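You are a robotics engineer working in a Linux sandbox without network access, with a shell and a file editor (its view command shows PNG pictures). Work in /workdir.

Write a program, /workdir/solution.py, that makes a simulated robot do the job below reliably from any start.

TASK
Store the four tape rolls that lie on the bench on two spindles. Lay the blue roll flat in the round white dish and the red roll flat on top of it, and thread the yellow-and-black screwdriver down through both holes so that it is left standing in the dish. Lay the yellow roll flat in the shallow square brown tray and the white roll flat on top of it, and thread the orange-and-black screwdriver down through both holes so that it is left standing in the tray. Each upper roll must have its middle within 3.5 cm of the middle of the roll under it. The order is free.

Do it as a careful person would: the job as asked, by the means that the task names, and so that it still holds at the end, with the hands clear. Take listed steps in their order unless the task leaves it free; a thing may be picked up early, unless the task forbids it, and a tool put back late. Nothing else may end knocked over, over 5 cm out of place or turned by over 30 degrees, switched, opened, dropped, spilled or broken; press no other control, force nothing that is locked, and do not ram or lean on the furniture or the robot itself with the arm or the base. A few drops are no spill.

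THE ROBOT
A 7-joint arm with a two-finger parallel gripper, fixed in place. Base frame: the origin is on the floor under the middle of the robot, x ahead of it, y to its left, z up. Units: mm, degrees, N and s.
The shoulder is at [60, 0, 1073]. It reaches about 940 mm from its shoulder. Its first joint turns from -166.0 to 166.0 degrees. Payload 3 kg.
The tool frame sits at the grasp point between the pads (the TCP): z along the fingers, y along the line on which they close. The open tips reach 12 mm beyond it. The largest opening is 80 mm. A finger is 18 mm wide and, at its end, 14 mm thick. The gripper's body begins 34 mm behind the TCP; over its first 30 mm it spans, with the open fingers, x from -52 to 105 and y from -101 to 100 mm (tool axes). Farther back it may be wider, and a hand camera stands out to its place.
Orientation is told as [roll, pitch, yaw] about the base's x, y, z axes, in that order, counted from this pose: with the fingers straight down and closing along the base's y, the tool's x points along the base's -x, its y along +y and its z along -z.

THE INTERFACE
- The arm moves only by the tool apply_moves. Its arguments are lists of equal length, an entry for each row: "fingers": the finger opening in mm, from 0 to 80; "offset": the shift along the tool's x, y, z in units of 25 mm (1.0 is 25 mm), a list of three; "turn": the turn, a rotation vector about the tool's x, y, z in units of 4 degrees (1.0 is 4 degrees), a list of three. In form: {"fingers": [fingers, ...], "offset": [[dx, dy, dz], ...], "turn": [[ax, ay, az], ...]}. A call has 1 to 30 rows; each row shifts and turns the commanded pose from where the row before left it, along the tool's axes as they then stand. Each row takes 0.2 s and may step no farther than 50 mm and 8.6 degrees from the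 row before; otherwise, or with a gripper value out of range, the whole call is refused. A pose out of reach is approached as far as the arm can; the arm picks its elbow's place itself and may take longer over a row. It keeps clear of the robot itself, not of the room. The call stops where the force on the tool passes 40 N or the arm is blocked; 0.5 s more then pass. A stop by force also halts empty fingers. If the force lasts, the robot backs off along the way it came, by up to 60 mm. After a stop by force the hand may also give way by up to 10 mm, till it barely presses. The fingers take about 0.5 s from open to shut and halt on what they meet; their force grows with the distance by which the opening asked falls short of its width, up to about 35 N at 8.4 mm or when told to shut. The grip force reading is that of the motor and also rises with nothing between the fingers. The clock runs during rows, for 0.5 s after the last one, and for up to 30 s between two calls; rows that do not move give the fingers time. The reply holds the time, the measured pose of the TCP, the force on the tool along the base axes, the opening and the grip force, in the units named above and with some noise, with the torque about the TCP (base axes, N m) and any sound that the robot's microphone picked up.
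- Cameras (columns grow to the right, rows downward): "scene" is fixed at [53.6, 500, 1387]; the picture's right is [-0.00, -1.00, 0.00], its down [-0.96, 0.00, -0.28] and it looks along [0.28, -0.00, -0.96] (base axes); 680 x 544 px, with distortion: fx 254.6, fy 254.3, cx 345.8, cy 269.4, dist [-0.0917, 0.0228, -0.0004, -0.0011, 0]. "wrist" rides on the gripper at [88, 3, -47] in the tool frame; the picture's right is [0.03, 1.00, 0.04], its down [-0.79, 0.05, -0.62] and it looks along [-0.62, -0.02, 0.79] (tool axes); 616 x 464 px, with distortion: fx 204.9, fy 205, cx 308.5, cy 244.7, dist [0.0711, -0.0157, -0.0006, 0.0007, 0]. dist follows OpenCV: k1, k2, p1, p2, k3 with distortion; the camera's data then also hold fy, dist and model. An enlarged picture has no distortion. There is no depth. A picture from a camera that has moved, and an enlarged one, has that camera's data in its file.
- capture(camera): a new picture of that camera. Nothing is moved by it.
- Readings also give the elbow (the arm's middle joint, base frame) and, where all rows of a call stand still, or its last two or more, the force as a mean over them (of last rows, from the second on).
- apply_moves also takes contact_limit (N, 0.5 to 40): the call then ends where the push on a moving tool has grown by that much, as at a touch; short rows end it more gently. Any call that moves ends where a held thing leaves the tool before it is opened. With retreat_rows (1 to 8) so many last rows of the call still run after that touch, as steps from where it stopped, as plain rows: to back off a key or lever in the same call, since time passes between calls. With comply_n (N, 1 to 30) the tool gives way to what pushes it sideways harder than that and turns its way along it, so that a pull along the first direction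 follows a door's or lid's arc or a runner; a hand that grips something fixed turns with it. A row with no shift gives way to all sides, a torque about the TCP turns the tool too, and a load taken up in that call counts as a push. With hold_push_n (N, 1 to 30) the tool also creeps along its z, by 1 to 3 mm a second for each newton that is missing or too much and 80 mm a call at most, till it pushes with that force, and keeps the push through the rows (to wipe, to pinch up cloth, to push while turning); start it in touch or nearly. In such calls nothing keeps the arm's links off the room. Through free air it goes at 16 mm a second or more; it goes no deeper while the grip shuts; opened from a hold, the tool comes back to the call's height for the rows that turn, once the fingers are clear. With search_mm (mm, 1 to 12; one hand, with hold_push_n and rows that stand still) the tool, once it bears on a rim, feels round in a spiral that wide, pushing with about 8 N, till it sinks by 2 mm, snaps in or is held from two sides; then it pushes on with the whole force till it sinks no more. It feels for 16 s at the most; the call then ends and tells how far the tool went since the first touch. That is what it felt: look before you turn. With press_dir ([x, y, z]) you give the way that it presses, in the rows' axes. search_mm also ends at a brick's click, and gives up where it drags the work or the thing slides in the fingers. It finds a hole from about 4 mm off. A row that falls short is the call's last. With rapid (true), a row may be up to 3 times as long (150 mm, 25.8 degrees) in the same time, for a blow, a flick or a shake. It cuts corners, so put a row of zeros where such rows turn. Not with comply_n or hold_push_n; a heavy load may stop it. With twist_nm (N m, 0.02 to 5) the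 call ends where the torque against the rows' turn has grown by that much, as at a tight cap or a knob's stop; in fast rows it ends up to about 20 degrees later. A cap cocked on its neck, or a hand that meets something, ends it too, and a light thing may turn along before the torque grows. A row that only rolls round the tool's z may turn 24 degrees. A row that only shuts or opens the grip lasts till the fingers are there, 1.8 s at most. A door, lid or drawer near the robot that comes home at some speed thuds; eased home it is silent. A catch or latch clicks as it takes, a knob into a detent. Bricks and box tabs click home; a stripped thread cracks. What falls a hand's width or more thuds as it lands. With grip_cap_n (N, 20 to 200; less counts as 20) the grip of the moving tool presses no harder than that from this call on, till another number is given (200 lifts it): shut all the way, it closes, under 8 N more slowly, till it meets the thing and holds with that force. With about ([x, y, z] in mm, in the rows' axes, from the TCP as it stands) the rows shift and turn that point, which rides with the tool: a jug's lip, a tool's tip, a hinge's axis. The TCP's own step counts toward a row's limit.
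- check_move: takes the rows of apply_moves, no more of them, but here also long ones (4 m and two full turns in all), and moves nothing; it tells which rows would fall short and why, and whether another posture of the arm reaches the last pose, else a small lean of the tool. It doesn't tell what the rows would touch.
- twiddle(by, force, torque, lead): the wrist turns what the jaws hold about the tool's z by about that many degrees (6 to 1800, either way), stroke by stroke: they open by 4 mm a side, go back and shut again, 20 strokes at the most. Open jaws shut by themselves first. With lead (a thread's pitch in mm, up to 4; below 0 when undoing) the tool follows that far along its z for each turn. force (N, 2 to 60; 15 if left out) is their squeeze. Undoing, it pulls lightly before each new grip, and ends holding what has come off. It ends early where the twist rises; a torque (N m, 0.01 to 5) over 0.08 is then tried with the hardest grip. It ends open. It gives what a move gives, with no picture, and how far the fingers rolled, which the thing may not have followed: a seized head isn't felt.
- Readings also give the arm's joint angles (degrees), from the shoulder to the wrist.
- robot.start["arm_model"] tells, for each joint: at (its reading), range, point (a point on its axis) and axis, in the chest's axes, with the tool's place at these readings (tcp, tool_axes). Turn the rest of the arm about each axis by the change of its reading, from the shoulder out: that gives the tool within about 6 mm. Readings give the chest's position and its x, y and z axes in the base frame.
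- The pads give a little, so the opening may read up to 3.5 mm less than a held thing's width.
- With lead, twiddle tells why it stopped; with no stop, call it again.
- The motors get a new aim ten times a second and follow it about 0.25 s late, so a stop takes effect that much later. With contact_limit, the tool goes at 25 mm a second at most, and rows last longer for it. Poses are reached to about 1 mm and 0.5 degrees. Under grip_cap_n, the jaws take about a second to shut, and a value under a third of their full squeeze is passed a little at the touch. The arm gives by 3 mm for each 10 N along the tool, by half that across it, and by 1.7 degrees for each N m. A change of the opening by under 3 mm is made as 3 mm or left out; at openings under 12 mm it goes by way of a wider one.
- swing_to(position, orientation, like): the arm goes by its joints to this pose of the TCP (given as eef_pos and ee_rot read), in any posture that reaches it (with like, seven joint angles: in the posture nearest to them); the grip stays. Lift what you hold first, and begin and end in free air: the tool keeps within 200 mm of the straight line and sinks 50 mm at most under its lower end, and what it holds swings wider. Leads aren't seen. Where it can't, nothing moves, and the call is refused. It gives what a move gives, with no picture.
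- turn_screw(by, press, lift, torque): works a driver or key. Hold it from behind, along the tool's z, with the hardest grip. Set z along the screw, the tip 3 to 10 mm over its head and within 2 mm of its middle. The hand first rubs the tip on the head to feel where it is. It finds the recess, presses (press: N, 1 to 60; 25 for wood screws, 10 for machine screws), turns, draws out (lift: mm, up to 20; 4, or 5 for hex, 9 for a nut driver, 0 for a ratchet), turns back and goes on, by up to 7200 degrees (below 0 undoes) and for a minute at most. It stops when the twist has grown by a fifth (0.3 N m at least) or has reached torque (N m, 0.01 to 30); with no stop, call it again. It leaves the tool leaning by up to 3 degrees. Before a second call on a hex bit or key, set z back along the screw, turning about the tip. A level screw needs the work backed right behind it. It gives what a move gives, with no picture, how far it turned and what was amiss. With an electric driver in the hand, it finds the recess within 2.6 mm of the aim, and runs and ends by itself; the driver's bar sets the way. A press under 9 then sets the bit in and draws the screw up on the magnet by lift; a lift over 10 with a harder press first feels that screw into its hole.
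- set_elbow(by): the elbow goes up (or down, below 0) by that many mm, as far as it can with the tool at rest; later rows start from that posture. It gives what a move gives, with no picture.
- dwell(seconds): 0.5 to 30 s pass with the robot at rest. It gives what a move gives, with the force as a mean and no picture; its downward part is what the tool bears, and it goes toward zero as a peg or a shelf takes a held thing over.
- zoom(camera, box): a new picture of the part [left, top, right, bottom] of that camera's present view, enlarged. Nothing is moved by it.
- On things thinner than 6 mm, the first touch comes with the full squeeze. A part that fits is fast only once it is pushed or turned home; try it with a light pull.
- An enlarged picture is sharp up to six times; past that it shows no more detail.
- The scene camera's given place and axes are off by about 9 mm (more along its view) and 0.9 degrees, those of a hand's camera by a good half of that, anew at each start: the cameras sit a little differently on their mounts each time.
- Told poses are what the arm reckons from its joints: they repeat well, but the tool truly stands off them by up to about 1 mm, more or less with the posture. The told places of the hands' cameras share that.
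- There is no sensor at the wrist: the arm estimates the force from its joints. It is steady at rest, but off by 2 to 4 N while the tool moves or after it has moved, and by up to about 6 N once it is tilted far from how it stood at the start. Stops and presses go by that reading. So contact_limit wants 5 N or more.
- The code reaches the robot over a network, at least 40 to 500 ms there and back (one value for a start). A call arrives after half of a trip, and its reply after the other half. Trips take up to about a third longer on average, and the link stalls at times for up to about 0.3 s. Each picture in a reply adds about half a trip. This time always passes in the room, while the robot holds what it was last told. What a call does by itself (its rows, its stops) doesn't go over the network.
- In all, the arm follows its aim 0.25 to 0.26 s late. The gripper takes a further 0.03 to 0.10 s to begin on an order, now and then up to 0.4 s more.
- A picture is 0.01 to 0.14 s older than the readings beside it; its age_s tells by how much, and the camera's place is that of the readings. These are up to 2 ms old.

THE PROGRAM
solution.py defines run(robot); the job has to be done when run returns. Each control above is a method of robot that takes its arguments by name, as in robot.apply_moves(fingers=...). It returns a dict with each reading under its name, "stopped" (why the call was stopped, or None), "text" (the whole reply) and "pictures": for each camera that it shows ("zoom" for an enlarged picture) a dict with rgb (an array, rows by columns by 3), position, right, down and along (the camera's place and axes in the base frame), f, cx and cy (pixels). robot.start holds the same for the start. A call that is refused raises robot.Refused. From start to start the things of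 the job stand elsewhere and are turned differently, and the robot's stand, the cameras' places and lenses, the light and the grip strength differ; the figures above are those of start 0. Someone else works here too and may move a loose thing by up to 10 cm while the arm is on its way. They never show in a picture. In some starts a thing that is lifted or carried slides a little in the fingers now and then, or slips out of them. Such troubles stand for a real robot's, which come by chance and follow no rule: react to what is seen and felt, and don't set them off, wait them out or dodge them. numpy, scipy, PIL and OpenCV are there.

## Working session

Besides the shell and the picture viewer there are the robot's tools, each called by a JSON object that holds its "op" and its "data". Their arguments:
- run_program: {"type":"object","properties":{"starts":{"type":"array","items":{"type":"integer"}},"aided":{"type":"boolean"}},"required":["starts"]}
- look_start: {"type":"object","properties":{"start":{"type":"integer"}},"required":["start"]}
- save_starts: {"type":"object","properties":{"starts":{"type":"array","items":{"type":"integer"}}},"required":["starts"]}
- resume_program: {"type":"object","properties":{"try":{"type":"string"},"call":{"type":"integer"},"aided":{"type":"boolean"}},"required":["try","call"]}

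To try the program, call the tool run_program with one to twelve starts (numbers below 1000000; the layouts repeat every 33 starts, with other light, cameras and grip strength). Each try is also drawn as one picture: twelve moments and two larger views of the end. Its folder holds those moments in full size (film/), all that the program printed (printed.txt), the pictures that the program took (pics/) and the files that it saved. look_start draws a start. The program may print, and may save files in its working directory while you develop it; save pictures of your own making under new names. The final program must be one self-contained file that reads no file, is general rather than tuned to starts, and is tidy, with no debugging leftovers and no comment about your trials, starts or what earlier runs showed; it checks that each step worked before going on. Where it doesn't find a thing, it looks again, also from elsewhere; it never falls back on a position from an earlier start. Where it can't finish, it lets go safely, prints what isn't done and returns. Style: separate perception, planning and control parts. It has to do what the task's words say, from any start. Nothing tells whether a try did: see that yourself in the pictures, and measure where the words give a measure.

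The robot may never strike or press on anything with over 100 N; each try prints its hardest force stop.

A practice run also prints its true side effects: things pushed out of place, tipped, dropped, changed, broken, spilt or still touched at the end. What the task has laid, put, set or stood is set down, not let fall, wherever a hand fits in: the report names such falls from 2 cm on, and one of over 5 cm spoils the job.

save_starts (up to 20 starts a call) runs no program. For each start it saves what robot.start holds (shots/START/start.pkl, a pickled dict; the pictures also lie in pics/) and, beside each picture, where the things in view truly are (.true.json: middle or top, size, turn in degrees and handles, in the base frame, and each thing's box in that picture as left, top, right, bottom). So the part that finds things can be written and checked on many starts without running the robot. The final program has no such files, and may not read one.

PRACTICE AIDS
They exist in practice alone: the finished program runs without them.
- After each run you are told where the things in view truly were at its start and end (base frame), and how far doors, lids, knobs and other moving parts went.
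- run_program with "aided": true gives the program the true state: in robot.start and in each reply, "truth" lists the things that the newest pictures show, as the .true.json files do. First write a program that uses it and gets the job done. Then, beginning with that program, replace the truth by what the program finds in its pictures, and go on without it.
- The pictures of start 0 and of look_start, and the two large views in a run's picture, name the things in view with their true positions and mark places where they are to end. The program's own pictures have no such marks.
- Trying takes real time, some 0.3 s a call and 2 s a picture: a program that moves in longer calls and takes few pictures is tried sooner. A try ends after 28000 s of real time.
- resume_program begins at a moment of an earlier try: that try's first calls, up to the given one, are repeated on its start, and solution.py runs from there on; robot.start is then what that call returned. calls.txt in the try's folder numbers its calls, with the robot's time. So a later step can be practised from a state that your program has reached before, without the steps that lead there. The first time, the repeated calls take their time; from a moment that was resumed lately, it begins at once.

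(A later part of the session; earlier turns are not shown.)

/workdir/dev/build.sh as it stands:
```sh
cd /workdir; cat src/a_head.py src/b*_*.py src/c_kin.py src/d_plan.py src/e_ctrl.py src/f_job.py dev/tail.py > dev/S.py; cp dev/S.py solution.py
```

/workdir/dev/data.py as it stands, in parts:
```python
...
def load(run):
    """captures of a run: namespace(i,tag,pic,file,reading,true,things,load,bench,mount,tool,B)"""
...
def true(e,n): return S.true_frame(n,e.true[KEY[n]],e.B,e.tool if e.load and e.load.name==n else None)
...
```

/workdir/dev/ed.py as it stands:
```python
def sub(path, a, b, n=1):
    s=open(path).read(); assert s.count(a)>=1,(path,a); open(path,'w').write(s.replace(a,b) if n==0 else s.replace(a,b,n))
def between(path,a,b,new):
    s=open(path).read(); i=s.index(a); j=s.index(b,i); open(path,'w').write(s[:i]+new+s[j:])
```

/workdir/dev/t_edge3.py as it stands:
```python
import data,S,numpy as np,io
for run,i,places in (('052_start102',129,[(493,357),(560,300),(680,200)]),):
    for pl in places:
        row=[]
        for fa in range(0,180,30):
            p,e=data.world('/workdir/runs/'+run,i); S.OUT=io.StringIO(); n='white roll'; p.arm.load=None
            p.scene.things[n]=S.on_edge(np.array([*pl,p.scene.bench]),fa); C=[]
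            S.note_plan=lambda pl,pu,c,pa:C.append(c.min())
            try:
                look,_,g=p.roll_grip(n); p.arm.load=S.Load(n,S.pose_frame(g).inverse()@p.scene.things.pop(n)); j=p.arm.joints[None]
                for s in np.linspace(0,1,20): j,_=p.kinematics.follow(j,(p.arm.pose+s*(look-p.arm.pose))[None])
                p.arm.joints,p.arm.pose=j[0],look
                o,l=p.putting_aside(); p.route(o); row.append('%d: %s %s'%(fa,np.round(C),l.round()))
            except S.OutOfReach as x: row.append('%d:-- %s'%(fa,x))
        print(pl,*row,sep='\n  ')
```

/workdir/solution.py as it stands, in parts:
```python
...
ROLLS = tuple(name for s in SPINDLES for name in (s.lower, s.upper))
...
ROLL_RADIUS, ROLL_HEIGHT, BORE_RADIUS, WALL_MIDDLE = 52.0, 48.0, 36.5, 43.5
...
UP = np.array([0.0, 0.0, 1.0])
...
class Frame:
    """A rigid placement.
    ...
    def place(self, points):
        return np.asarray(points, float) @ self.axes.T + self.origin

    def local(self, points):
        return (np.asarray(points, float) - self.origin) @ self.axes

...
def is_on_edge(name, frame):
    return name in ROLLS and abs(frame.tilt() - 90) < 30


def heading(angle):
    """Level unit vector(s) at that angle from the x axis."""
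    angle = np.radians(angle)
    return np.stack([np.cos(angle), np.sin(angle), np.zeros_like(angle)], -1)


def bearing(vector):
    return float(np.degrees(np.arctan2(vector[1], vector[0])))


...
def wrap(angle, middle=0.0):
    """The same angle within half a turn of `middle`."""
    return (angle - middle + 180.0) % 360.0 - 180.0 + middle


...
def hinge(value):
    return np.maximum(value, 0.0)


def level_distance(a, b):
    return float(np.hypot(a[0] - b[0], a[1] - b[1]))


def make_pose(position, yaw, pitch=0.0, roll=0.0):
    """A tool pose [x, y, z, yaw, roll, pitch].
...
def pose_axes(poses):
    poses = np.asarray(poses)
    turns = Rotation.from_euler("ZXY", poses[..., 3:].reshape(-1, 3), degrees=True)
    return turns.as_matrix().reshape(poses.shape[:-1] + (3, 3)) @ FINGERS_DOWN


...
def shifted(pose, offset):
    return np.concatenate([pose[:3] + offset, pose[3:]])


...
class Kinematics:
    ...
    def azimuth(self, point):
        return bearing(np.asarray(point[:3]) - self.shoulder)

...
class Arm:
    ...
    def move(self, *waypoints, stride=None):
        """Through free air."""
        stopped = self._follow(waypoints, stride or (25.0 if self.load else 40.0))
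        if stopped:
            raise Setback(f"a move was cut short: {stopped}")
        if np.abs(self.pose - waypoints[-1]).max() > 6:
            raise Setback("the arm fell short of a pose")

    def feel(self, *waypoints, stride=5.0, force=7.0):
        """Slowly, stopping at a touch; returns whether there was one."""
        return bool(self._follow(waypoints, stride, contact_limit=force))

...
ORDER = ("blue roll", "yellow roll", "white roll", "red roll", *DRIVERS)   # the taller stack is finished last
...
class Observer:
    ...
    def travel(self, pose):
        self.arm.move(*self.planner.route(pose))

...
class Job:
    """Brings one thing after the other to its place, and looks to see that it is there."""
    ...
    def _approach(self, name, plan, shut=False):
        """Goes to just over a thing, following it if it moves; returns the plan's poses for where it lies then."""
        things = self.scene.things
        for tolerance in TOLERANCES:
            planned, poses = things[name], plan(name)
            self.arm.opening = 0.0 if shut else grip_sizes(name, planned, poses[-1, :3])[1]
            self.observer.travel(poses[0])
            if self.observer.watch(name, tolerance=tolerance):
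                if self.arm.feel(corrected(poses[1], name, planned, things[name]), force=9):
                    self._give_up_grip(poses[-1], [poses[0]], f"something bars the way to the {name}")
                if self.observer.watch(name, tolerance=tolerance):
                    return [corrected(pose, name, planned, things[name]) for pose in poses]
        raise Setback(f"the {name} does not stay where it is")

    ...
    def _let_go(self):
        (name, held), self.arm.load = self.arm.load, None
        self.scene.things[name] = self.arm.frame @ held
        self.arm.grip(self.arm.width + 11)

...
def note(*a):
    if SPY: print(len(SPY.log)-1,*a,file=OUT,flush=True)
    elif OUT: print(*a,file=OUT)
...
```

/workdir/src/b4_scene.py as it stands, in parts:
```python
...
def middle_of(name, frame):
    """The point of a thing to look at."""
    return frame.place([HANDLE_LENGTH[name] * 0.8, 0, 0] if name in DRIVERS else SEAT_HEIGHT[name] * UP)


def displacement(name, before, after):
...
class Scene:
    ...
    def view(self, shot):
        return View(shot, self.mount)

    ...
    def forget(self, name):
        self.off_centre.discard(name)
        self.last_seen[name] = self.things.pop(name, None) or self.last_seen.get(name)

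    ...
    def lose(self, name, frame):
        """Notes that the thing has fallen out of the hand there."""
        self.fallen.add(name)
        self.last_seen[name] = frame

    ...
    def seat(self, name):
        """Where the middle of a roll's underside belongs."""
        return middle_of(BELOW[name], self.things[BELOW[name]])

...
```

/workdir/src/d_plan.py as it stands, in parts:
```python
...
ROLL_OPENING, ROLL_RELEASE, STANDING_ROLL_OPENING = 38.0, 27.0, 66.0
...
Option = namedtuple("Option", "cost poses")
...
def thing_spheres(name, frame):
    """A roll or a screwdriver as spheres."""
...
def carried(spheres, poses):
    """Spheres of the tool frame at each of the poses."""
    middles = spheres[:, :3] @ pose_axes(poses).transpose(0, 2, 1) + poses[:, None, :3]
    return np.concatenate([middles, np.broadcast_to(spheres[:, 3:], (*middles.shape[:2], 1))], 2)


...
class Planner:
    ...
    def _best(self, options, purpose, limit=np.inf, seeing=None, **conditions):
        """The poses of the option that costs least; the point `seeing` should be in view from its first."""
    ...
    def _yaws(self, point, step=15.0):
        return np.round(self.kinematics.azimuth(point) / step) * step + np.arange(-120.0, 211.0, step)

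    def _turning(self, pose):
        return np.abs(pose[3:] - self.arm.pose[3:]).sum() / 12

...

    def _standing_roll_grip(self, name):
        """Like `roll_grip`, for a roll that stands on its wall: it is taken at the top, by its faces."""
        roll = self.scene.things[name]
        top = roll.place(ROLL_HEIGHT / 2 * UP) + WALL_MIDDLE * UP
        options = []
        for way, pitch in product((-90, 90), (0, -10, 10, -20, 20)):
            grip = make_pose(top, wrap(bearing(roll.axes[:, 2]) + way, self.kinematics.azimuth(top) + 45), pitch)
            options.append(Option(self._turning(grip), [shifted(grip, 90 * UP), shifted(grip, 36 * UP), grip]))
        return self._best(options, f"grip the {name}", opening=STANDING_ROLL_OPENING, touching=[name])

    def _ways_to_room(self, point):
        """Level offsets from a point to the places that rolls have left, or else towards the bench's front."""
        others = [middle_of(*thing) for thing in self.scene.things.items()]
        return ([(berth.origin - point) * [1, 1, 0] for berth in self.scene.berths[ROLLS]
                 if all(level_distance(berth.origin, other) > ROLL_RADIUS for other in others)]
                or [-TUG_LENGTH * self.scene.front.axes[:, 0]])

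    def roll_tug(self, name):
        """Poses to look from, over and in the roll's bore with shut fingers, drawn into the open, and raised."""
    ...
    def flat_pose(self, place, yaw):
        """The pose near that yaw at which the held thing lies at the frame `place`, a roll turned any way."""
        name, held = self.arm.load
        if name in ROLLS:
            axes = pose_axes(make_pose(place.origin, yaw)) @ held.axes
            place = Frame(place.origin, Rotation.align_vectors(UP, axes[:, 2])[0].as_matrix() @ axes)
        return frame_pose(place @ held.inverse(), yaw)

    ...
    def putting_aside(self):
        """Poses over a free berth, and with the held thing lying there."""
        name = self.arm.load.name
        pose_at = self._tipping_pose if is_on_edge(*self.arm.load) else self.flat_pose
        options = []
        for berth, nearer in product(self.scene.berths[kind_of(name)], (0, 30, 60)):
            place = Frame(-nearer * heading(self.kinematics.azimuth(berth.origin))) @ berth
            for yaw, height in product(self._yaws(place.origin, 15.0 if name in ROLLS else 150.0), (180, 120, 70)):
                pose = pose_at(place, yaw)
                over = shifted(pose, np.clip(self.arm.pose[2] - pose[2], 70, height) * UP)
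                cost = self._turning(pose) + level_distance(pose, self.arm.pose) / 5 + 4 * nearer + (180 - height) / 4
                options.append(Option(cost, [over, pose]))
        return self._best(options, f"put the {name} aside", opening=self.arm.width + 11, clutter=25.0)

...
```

{"op": "resume_program", "data": {"try": "058_start254", "call": 88, "aided": true}}

```text
start 254: the program ran to its end; ended at 401 s after 106 calls; force stops 0; side effects: tape x19 tipped; picture: runs/060_start254/film.png
truly, at the start (base frame, mm): parcel tape roll middle [657.0, 178.0, 846.0], turned 14.0 degrees; trinket dish middle [619.0, 380.0, 834.0], turned -87.0 degrees; parcel tape roll middle [833.0, 57.0, 846.0], turned -145.0 degrees; flat screwdriver middle [291.0, 675.0, 837.0], turned -121.0 degrees; trinket dish top [619.0, 380.0, 830.0], turned -87.0 degrees; parcel tape roll middle [333.0, 568.0, 846.0], turned 106.0 degrees; brown tray top [493.0, 496.0, 825.0], turned -126.0 degrees; parcel tape roll middle [788.0, 259.0, 846.0], turned -43.0 degrees; cross screwdriver middle [168.0, 791.0, 837.0], turned 123.0 degrees; tray middle [493.0, 496.0, 837.0], turned -126.0 degrees
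truly, at the end (base frame, mm): parcel tape roll middle [620.0, 383.0, 870.0], turned 33.0 degrees; trinket dish middle [619.0, 380.0, 834.0], turned -87.0 degrees; parcel tape roll middle [619.0, 385.0, 918.0], turned -119.0 degrees; flat screwdriver middle [638.0, 381.0, 937.0], turned 171.0 degrees; parcel tape roll middle [492.0, 497.0, 850.0], turned 93.0 degrees; parcel tape roll middle [490.0, 494.0, 898.0], turned 59.0 degrees; cross screwdriver middle [516.0, 477.0, 928.0], turned 139.0 degrees; tray middle [493.0, 496.0, 837.0], turned -126.0 degrees
truly, parts that move: order carton right flap turns from 0 (shut) to 170 (open) degrees: 162.8 at the start, 162.8 to 162.8 on the way, 162.8 at the end; order carton front flap turns from 0 (shut) to 170 (open) degrees: 154.9 at the start, 154.9 to 154.9 on the way, 154.9 at the end; barcode scanner power switch turns from -10 (shut) to 10 (open) degrees: -10 at the start, -10 to -10 on the way, -10 at the end; postal scale tare button slides from 0 (shut) to 3 (open) mm: -0 at the start, -0 to -0 on the way, -0 at the end; postal scale power switch turns from -10 (shut) to 10 (open) degrees: -10 at the start, -10 to -10 on the way, -10 at the end
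Both spindles are complete.
```

```bash
cd /workdir; head -36 runs/060_start254/dev.txt | cut -c1-150; dev/py - <<'E'
import data
for r,i in (('060_start254',3),('052_start102',129)):
    e=[e for e in data.load('/workdir/runs/'+r) if e.i>=i][0]; print(e.true['white'],e.true['blue']['centre'],e.true['yellow']['centre'])
print(data.load('/workdir/runs/060_start254')[-1].true['white'])
E
```

```text
1 STEP white roll 1
1  plan get a view cost 13 ok 36/36 [ 524.  374. 1069.  -24.    0.  -15.] cpu 1
3  seen white roll 0.71 1.00 [558. 276. 874.] err [-0.9  2.  -0.4] tilt 90.0/90
3  plan grip the white roll cost 44 ok 10/10 [569. 297. 917. -28.   0.   0.] cpu 4
5  again white roll 0.92 1.0 1.0 best 0.93 1.00
5  seen white roll 0.93 1.00 [580. 317. 874.] err [-0.7  1.1 -0.4] tilt 90.0/90
6  again white roll 0.94 1.0 0.1 best 0.94 1.00
6  seen white roll 0.94 1.00 [558. 275. 874.] err [-0.7  1.  -0.4] tilt 90.0/90
7  again white roll 0.93 1.0 0.0 best 0.93 1.00
7  seen white roll 0.93 1.00 [580. 317. 874.] err [-0.7  1.  -0.4] tilt 90.0/90
8  again white roll 0.93 1.0 0.0 best 0.93 1.00
8  seen white roll 0.93 1.00 [580. 317. 874.] err [-0.7  1.  -0.4] tilt 90.0/90
8  plan grip the white roll cost 41 ok 10/10 [569. 296. 917. -28.   0.   0.] cpu 17
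10  again white roll 0.92 1.0 0.4 best 0.92 1.00
10  seen white roll 0.92 1.00 [558. 275. 874.] err [-0.9  1.3 -0.4] tilt 90.0/90
11  again white roll 0.92 1.0 0.1 best 0.93 1.00
11  seen white roll 0.93 1.00 [580. 318. 874.] err [-1.   1.3 -0.4] tilt 90.0/90
12  again white roll 0.92 1.0 0.0 best 0.93 1.00
12  seen white roll 0.93 1.00 [558. 275. 874.] err [-0.9  1.3 -0.4] tilt 90.0/90
13  again white roll 0.92 1.0 0.1 best 0.93 1.00
13  seen white roll 0.93 1.00 [580. 318. 874.] err [-1.   1.4 -0.4] tilt 90.0/90
14  again white roll 0.92 1.0 0.0 best 0.92 1.00
14  seen white roll 0.92 1.00 [580. 318. 874.] err [-1.   1.4 -0.4] tilt 90.0/90
16  again white roll 0.94 1.0 0.3 best 0.94 1.00
16  seen white roll 0.94 1.00 [580. 317. 874.] err [-0.8  1.1 -0.4] tilt 90.0/90
19  plan put the white roll aside cost 137 ok 452/828 [656. 178. 903. -30.  48.   0.] cpu 39
19  plan travel cost 15 ok 80/81 [ 570.  297. 1007.  -28.   -0.    0.] cpu 40
22 down [ 0.3 -0.1  0.6 -0.5  0.1  0.4]
25  again white roll 0.08 0.3 13.0 best 0.97 1.00
25  seen white roll 0.97 1.00 [686. 167. 822.] err [ 13.7 -35.9 -27.4] tilt 0.0/141
26  again white roll 0.97 1.0 0.1 best 0.97 1.00
26  seen white roll 0.97 1.00 [686. 167. 822.] err [ 13.7 -35.9 -27.4] tilt 0.0/141
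26  plan grip the white roll cost 54 ok 226/230 [686. 211. 856.   0.   0.   0.] cpu 41
28  again white roll 0.97 1.0 0.8 best 0.97 1.00
28  seen white roll 0.97 1.00 [686. 168. 822.] err [ 13.7 -35.  -27.4] tilt 0.0/141
30  again white roll 0.96 0.79 0.2 best 0.95 0.79
{'name': 'parcel tape roll', 'centre': [570.0, 295.0, 874.0], 'size': [104.0, 104.0, 48.0], 'yaw': -28.0, 'tilt': 90, 'foot_top_z': [800.0, 947.0]} [620.0, 383.0, 870.0] [492.0, 497.0, 850.0]
{'name': 'parcel tape roll', 'centre': [493.0, 357.0, 877.0], 'size': [104.0, 104.0, 48.0], 'yaw': -33.0, 'tilt': 90, 'foot_top_z': [805.0, 949.0]} [582.0, 435.0, 874.0] [425.0, 469.0, 854.0]
{'name': 'parcel tape roll', 'centre': [490.0, 494.0, 898.0], 'size': [104.0, 104.0, 48.0], 'yaw': 59.0, 'tilt': 180, 'foot_top_z': [874.0, 922.0]}
```

```bash
cd /workdir && cat > /tmp/e.py <<'E'
from ed import *
sub('src/b4_scene.py','''    """The point of a thing to look at."""
''','''    """The point of a thing to look at."""
    if is_on_edge(name, frame):
        return frame.place(ROLL_HEIGHT / 2 * UP)
''')
f='src/d_plan.py'
between(f,'    def _standing_roll_grip(self, name):','    def _ways_to_room','''    def _standing_roll_grip(self, name):
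        """Like `roll_grip`, for a roll that stands on its wall: it is taken at the top, by its faces.

        The face on the tool's +y side will come to lie uppermost. That had best be the former upper one,
        which looks away from the thing that the roll has tumbled off.
        """
        middle, *others = (middle_of(other, self.scene.things[other])
                           for other in sorted(self.scene.things, key=lambda other: other != name))
        away = min((middle - other for other in others), key=np.linalg.norm)
        options = []
        for way, pitch in product((-90, 90), (0, -10, 10, -20, 20)):
            yaw = wrap(bearing(self.scene.things[name].axes[:, 2]) + way, self.kinematics.azimuth(middle) + 45)
            grip = make_pose(middle + WALL_MIDDLE * UP, yaw, pitch)
            options.append(Option(self._turning(grip) + 400 * (pose_axes(grip)[:, 1] @ away < 0),
                                  [shifted(grip, 90 * UP), shifted(grip, 36 * UP), grip]))
        return self._best(options, f"grip the {name}", opening=STANDING_ROLL_OPENING, touching=[name])

''')
sub(f,'''        middle, *others = (middle_of(other, self.scene.things[other])
                           for other in sorted(self.scene.things, key=lambda other: other != name))
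        away = min((middle - other for other in others), key=np.linalg.norm)
''','''        things = self.scene.things
        middle = middle_of(name, things[name])
        away = min((middle - things[other].origin for other in things if other != name), key=np.linalg.norm)
''')
sub(f,'yaw = wrap(bearing(self.scene.things[name].axes[:, 2])','yaw = wrap(bearing(things[name].axes[:, 2])')
E
dev/py /tmp/e.py; cat > dev/edge.py <<'E'

# test rig: before laying, stands each roll on its wall somewhere and makes the job lose it
_real_lay=Job._lay; _stood=set()
def _rig_lay(job,name):
    if name in _stood: return _real_lay(job,name)
    _stood.add(name); p,arm,sc=job.planner,job.arm,job.scene; job.observer.view()
    rng=np.random.default_rng(int(abs(arm.pose[:3]).sum()*10)); options=[]; held=arm.load.frame
    pitch=p.flat_pose(Frame(sc.seat(name)),0.)[5]+83
    for _ in range(500):
        b=sc.berths[ROLLS][rng.integers(len(sc.berths[ROLLS]))].origin+np.r_[rng.normal(0,30,2),0]
        if sc.front.local(b)[0]<70: continue
        pose=make_pose(0*UP,rng.choice(p._yaws(b)),pitch); s=carried(thing_spheres(*arm.load),pose[None])[0]
        pose=shifted(pose,b-np.r_[s[:,:2].mean(0),(s[:,2]-s[:,3]).min()-1]); back=-pose_axes(pose)[:,2]
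        options.append(Option(rng.uniform(0,150)+3*hinge(sc.front.local(pose[:3]+200*back)[0]-100),[shifted(pose,90*UP),pose,shifted(pose,45*back+5*UP)]))
    try: over,pose,out=p._best(options,'rig',1500,clutter=-8.)
    except OutOfReach: note('RIG none'); return _real_lay(job,name)
    job.observer.travel(over); arm.feel(pose,force=6); job._let_go(); arm.grip(40.); arm.move(out,shifted(out,130*UP),stride=12); arm.grip(0.)
    f=sc.things[name]; sc.forget(name); sc.lose(name,Frame(np.r_[rng.normal(0,40,2),0])@f); note('RIG',name,pose.round())
Job._lay=_rig_lay; ORDER=ORDER[:4]
E
sh dev/build.sh; cat dev/edge.py >> solution.py
```

```text
(no output)
```

{"op": "run_program", "data": {"starts": [125,126,127], "aided": true}}

```text
start 125: the program ran to its end; ended at 594 s after 248 calls; force stops 0; side effects: tape x21 tipped; tape x23 tipped; picture: runs/061_start125/film.png
truly, at the start (base frame, mm): parcel tape roll middle [664.0, 169.0, 850.0], turned -142.0 degrees; trinket dish middle [659.0, 320.0, 838.0], turned 46.0 degrees; parcel tape roll middle [816.0, 3.0, 850.0], turned -77.0 degrees; flat screwdriver middle [353.0, 634.0, 841.0], turned -141.0 degrees; trinket dish top [659.0, 320.0, 834.0], turned 46.0 degrees; parcel tape roll middle [382.0, 532.0, 850.0], turned -145.0 degrees; brown tray top [538.0, 460.0, 829.0], turned -79.0 degrees; parcel tape roll middle [858.0, 235.0, 850.0], turned -146.0 degrees; cross screwdriver middle [287.0, 715.0, 841.0], turned -112.0 degrees; tray middle [538.0, 460.0, 841.0], turned -79.0 degrees; order carton left flap middle [789.0, 451.0, 976.0], turned to 135.2 degrees (shut 0.0, open 170.0)
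truly, at the end (base frame, mm): parcel tape roll middle [657.0, 321.0, 874.0], turned -173.0 degrees; trinket dish middle [659.0, 320.0, 838.0], turned 46.0 degrees; parcel tape roll middle [657.0, 321.0, 922.0], turned -3.0 degrees; flat screwdriver middle [353.0, 634.0, 841.0], turned -141.0 degrees; parcel tape roll middle [538.0, 460.0, 854.0], turned -49.0 degrees; parcel tape roll middle [539.0, 459.0, 902.0], turned -110.0 degrees; cross screwdriver middle [287.0, 715.0, 841.0], turned -112.0 degrees; order carton left flap middle [789.0, 451.0, 976.0], turned to 135.2 degrees (shut 0.0, open 170.0); tray middle [538.0, 460.0, 841.0], turned -79.0 degrees
truly, parts that move: order carton left flap turns from 0 (shut) to 170 (open) degrees: 135.2 at the start, 135.2 to 135.2 on the way, 135.2 at the end; order carton front flap turns from 0 (shut) to 170 (open) degrees: 131.8 at the start, 131.8 to 131.8 on the way, 131.8 at the end; barcode scanner power switch turns from -10 (shut) to 10 (open) degrees: -10 at the start, -10 to -10 on the way, -10 at the end; order carton back flap turns from 0 (shut) to 170 (open) degrees: 128.6 at the start, 128.6 to 128.6 on the way, 128.6 at the end; postal scale tare button slides from 0 (shut) to 3 (open) mm: -0 at the start, -0 to -0 on the way, -0 at the end; postal scale power switch turns from -10 (shut) to 10 (open) degrees: -10 at the start, -10 to -10 on the way, -10 at the end
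Setback: the arm fell short of a pose.
Both spindles are complete.

start 126: the program ran to its end; ended at 498 s after 227 calls; force stops 0; side effects: tape x21 tipped; picture: runs/061_start126/film.png
truly, at the start (base frame, mm): parcel tape roll middle [620.0, 259.0, 849.0], turned -130.0 degrees; trinket dish middle [562.0, 395.0, 837.0], turned 130.0 degrees; parcel tape roll middle [708.0, 151.0, 849.0], turned 49.0 degrees; flat screwdriver middle [191.0, 685.0, 840.0], turned -133.0 degrees; trinket dish top [562.0, 395.0, 833.0], turned 130.0 degrees; parcel tape roll middle [279.0, 586.0, 849.0], turned -150.0 degrees; brown tray top [436.0, 526.0, 828.0], turned -95.0 degrees; parcel tape roll middle [760.0, 413.0, 849.0], turned 99.0 degrees; cross screwdriver middle [65.0, 790.0, 840.0], turned 142.0 degrees
truly, at the end (base frame, mm): parcel tape roll middle [563.0, 395.0, 873.0], turned -128.0 degrees; trinket dish middle [562.0, 395.0, 837.0], turned 130.0 degrees; parcel tape roll middle [563.0, 394.0, 921.0], turned -138.0 degrees; flat screwdriver middle [191.0, 685.0, 840.0], turned -133.0 degrees; parcel tape roll middle [440.0, 526.0, 853.0], turned -113.0 degrees; brown tray top [436.0, 526.0, 828.0], turned -95.0 degrees; parcel tape roll middle [440.0, 526.0, 901.0], turned 70.0 degrees; cross screwdriver middle [65.0, 790.0, 840.0], turned 142.0 degrees; order carton left flap middle [634.0, 568.0, 962.0], turned to 157.7 degrees (shut 0.0, open 170.0); tray middle [436.0, 526.0, 840.0], turned -95.0 degrees
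truly, parts that move: order carton left flap turns from 0 (shut) to 170 (open) degrees: 157.7 at the start, 157.7 to 157.7 on the way, 157.7 at the end; order carton front flap turns from 0 (shut) to 170 (open) degrees: 164 at the start, 164 to 164 on the way, 164 at the end; order carton back flap turns from 0 (shut) to 170 (open) degrees: 116.1 at the start, 116.1 to 116.1 on the way, 116.1 at the end; postal scale tare button slides from 0 (shut) to 3 (open) mm: -0 at the start, -0 to -0 on the way, -0 at the end; postal scale power switch turns from -10 (shut) to 10 (open) degrees: -10 at the start, -10 to -10 on the way, -10 at the end; barcode scanner power switch turns from -10 (shut) to 10 (open) degrees: -10 at the start, -10 to -10 on the way, -10 at the end; order carton right flap turns from 0 (shut) to 170 (open) degrees: 144.5 at the start, 144.5 to 144.5 on the way, 144.5 at the end
Setback: the arm fell short of a pose.
Setback: the arm fell short of a pose.
Both spindles are complete.

start 127: the program ran to its end; ended at 645 s after 256 calls; force stops 0; side effects: none; picture: runs/061_start127/film.png
truly, at the start (base frame, mm): parcel tape roll middle [566.0, 367.0, 847.0], turned -136.0 degrees; trinket dish middle [500.0, 511.0, 835.0], turned -31.0 degrees; parcel tape roll middle [699.0, 281.0, 847.0], turned -57.0 degrees; flat screwdriver middle [143.0, 765.0, 838.0], turned -143.0 degrees; trinket dish top [500.0, 511.0, 831.0], turned -31.0 degrees; parcel tape roll middle [185.0, 642.0, 847.0], turned 124.0 degrees; brown tray top [392.0, 626.0, 826.0], turned -135.0 degrees; parcel tape roll middle [711.0, 441.0, 847.0], turned -109.0 degrees; cross screwdriver middle [63.0, 838.0, 838.0], turned 62.0 degrees
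truly, at the end (base frame, mm): parcel tape roll middle [500.0, 510.0, 871.0], turned -77.0 degrees; trinket dish middle [500.0, 511.0, 835.0], turned -31.0 degrees; parcel tape roll middle [501.0, 510.0, 919.0], turned 55.0 degrees; flat screwdriver middle [143.0, 765.0, 838.0], turned -143.0 degrees; trinket dish top [500.0, 511.0, 831.0], turned -31.0 degrees; parcel tape roll middle [391.0, 627.0, 851.0], turned 146.0 degrees; brown tray top [392.0, 626.0, 826.0], turned -135.0 degrees; parcel tape roll middle [389.0, 627.0, 899.0], turned 84.0 degrees; cross screwdriver middle [63.0, 838.0, 838.0], turned 62.0 degrees
truly, parts that move: order carton front flap turns from 0 (shut) to 170 (open) degrees: 165.5 at the start, 165.5 to 165.5 on the way, 165.5 at the end; order carton right flap turns from 0 (shut) to 170 (open) degrees: 125.1 at the start, 125.1 to 125.1 on the way, 125.1 at the end; order carton left flap turns from 0 (shut) to 170 (open) degrees: 148.5 at the start, 148.5 to 148.5 on the way, 148.5 at the end; postal scale tare button slides from 0 (shut) to 3 (open) mm: -0 at the start, -0 to -0 on the way, -0 at the end; postal scale power switch turns from -10 (shut) to 10 (open) degrees: -10 at the start, -10 to -10 on the way, -10 at the end; barcode scanner power switch turns from -10 (shut) to 10 (open) degrees: -10 at the start, -10 to -10 on the way, -10 at the end; order carton back flap turns from 0 (shut) to 170 (open) degrees: 127.1 at the start, 127.1 to 127.1 on the way, 127.1 at the end
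Setback: the arm fell short of a pose.
Both spindles are complete.
```

```bash
cd /workdir; for s in 125 126 127; do echo == $s; grep 'STEP\|RIG\|SETBACK\|NONE\|aside\|stopped\|seen.*tilt \(9\|8\)[0-9]\.' runs/061_start$s/dev.txt | sed 's/cpu.*//; s/ok [0-9/]*//' | awk '{k=$2 $3; if($2=="seen"&&k==p)next; p=k; print}' | cut -c1-100; done
```

```text
== 125
43 STEP blue roll 1
61 RIG blue roll [627. 137. 882. 165.   0.  84.]
61 STEP blue roll 2
64  seen blue roll 0.91 1.00 [667. 172. 879.] err [-0.6  0.1  0.9] tilt 90.0/90
74  plan put the blue roll aside cost 117  [665. 168. 907. -60.  48.   0.] 
97 STEP yellow roll 1
112 RIG yellow roll [663. 122. 883. 165.   0.  83.]
112 STEP yellow roll 2
114  seen yellow roll 0.56 1.00 [701. 153. 879.] err [ 296.  -372.9  -51.1] tilt 90.0/0
121  plan put the yellow roll aside cost 108  [692. 175. 907. -60.  48.   0.] 
144 STEP white roll 1
159 RIG white roll [364. 492. 884. 195.   0.  75.]
159 STEP white roll 2
161  seen white roll 0.94 1.00 [343. 499. 879.] err [-491.7  269.8   28.9] tilt 90.0/0
168  plan put the white roll aside cost 111  [382. 532. 908. 105.  48.   0.] 
173 SETBACK the arm fell short of a pose [434. 544. 955. 105.  48.  -0.]
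174 STEP white roll 3
195 STEP red roll 1
210 RIG red roll [ 731.  160.  884. -105.    0.   84.]
210 STEP red roll 2
213  seen red roll 0.77 1.00 [696. 200. 879.] err [-127.9  174.    28.9] tilt 90.0/0
220  plan put the red roll aside cost 109  [692. 175. 907.  45.  48.   0.] 
== 126
43 STEP blue roll 1
60 RIG blue roll [590. 315. 879. 195.   0.  83.]
60 STEP blue roll 2
63  seen blue roll 0.85 1.00 [623. 287. 877.] err [-1.2 -0.6  0.1] tilt 90.0/90
73  plan put the blue roll aside cost 117  [621. 257. 907. -45.  48.   0.] 
96 STEP yellow roll 1
111 RIG yellow roll [299. 525. 882. 210.   0.  83.]
111 STEP yellow roll 2
113  seen yellow roll NONE
122  plan put the yellow roll aside cost 101  [278. 585. 907. 120.  48.   0.] 
125 stopped _pick_up_roll/_clear_away/_put_aside/_set_down/feel/_call stopped in row 12: the force o
128 SETBACK the arm fell short of a pose [313. 605. 947. 120.  48.   0.]
129 STEP yellow roll 3
150 STEP white roll 1
156 stopped _pick_up_roll/_tug/feel/_call stopped in row 15: the force on the tool changed by as muc
165 RIG none
174 STEP red roll 1
188 RIG red roll [661. 284. 881. -60.   0.  84.]
188 STEP red roll 2
191  seen red roll 0.75 1.00 [602. 282. 877.] err [-0.2 -1.   0.1] tilt 90.0/90
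198  plan put the red roll aside cost 122  [621. 257. 906.  75.  48.   0.] 
203 SETBACK the arm fell short of a pose [668. 244. 952.  75.  48.  -0.]
204 STEP red roll 3
== 127
43 STEP blue roll 1
61 RIG blue roll [586. 311. 880. 180.   0.  83.]
61 STEP blue roll 2
64  seen blue roll 0.88 1.00 [611. 356. 876.] err [-1.7  0.2  1.9] tilt 90.0/90
74  plan put the blue roll aside cost 121  [565. 367. 905.  15.  48.   0.] 
97 STEP yellow roll 1
112 RIG yellow roll [207. 595. 879. 165.   0.  83.]
112 STEP yellow roll 2
114  seen yellow roll 0.74 1.00 [195. 645. 876.] err [ 0.8 -0.7  0.9] tilt 90.0/90
121  plan put the yellow roll aside cost 118  [185. 641. 906.  60.  48.   0.] 
144 STEP white roll 1
159 RIG white roll [224. 660. 879. 240.   0.  75.]
159 STEP white roll 2
161  seen white roll 0.82 1.00 [180. 662. 876.] err [0.6 0.6 1.9] tilt 90.0/90
176  plan put the white roll aside cost 125  [185. 641. 905. 120.  48.   0.] 
181 SETBACK the arm fell short of a pose [213. 658. 936. 120.  48.   0.]
182 STEP white roll 3
200 STEP red roll 1
215 RIG red roll [557. 392. 879. -90.   0.  83.]
215 STEP red roll 2
217  seen red roll 0.77 1.00 [604. 374. 876.] err [-0.5  0.8  0.9] tilt 90.0/90
227  plan put the red roll aside cost 120  [555. 397. 905. 255.  48.   0.] 
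```

```bash
cd /workdir && cat > /tmp/e.py <<'E'
from ed import *
f='src/d_plan.py'
sub(f,'''            place = Frame(-nearer * heading(self.kinematics.azimuth(berth.origin))) @ berth
''','''            inward = -heading(self.kinematics.azimuth(berth.origin))
            place = Frame(nearer * inward) @ berth
''')
sub(f,'''                cost = self._turning(pose) + level_distance(pose, self.arm.pose) / 5 + 4 * nearer + (180 - height) / 4
''','''                cost = (self._turning(pose) + level_distance(pose, self.arm.pose) / 5 + 4 * nearer
                        + (180 - height) / 4 + 50 * hinge(pose_axes(pose)[:, 2] @ inward))
''')
E
dev/py /tmp/e.py; sh dev/build.sh; dev/py dev/t_edge3.py | head -7; sh dev/final.sh; python -m pyflakes solution.py 2>&1 | head -3; cp solution.py /tmp/solution_062.py; rm -rf /tmp/src_062; cp -r src /tmp/src_062; diff /tmp/solution_058.py solution.py | grep -c '^>'
```

```text
(493, 357)
  0: [ 40. 173.  46.] [504. 228. 907.  15.  48.   0.]
  30: [ 43. 174.  47.] [504. 228. 907. 210.  48.   0.]
  60: [ 45. 171.  45.] [504. 228. 907. 210.  48.   0.]
  90: [ 48. 168.  44.] [504. 228. 907. 210.  48.   0.]
  120: [ 35. 167.  44.] [504. 228. 907.  15.  48.   0.]
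  150: [ 38. 170.  44.] [504. 228. 907.  15.  48.   0.]
2036 solution.py
python3.13: No module named pyflakes
112
```

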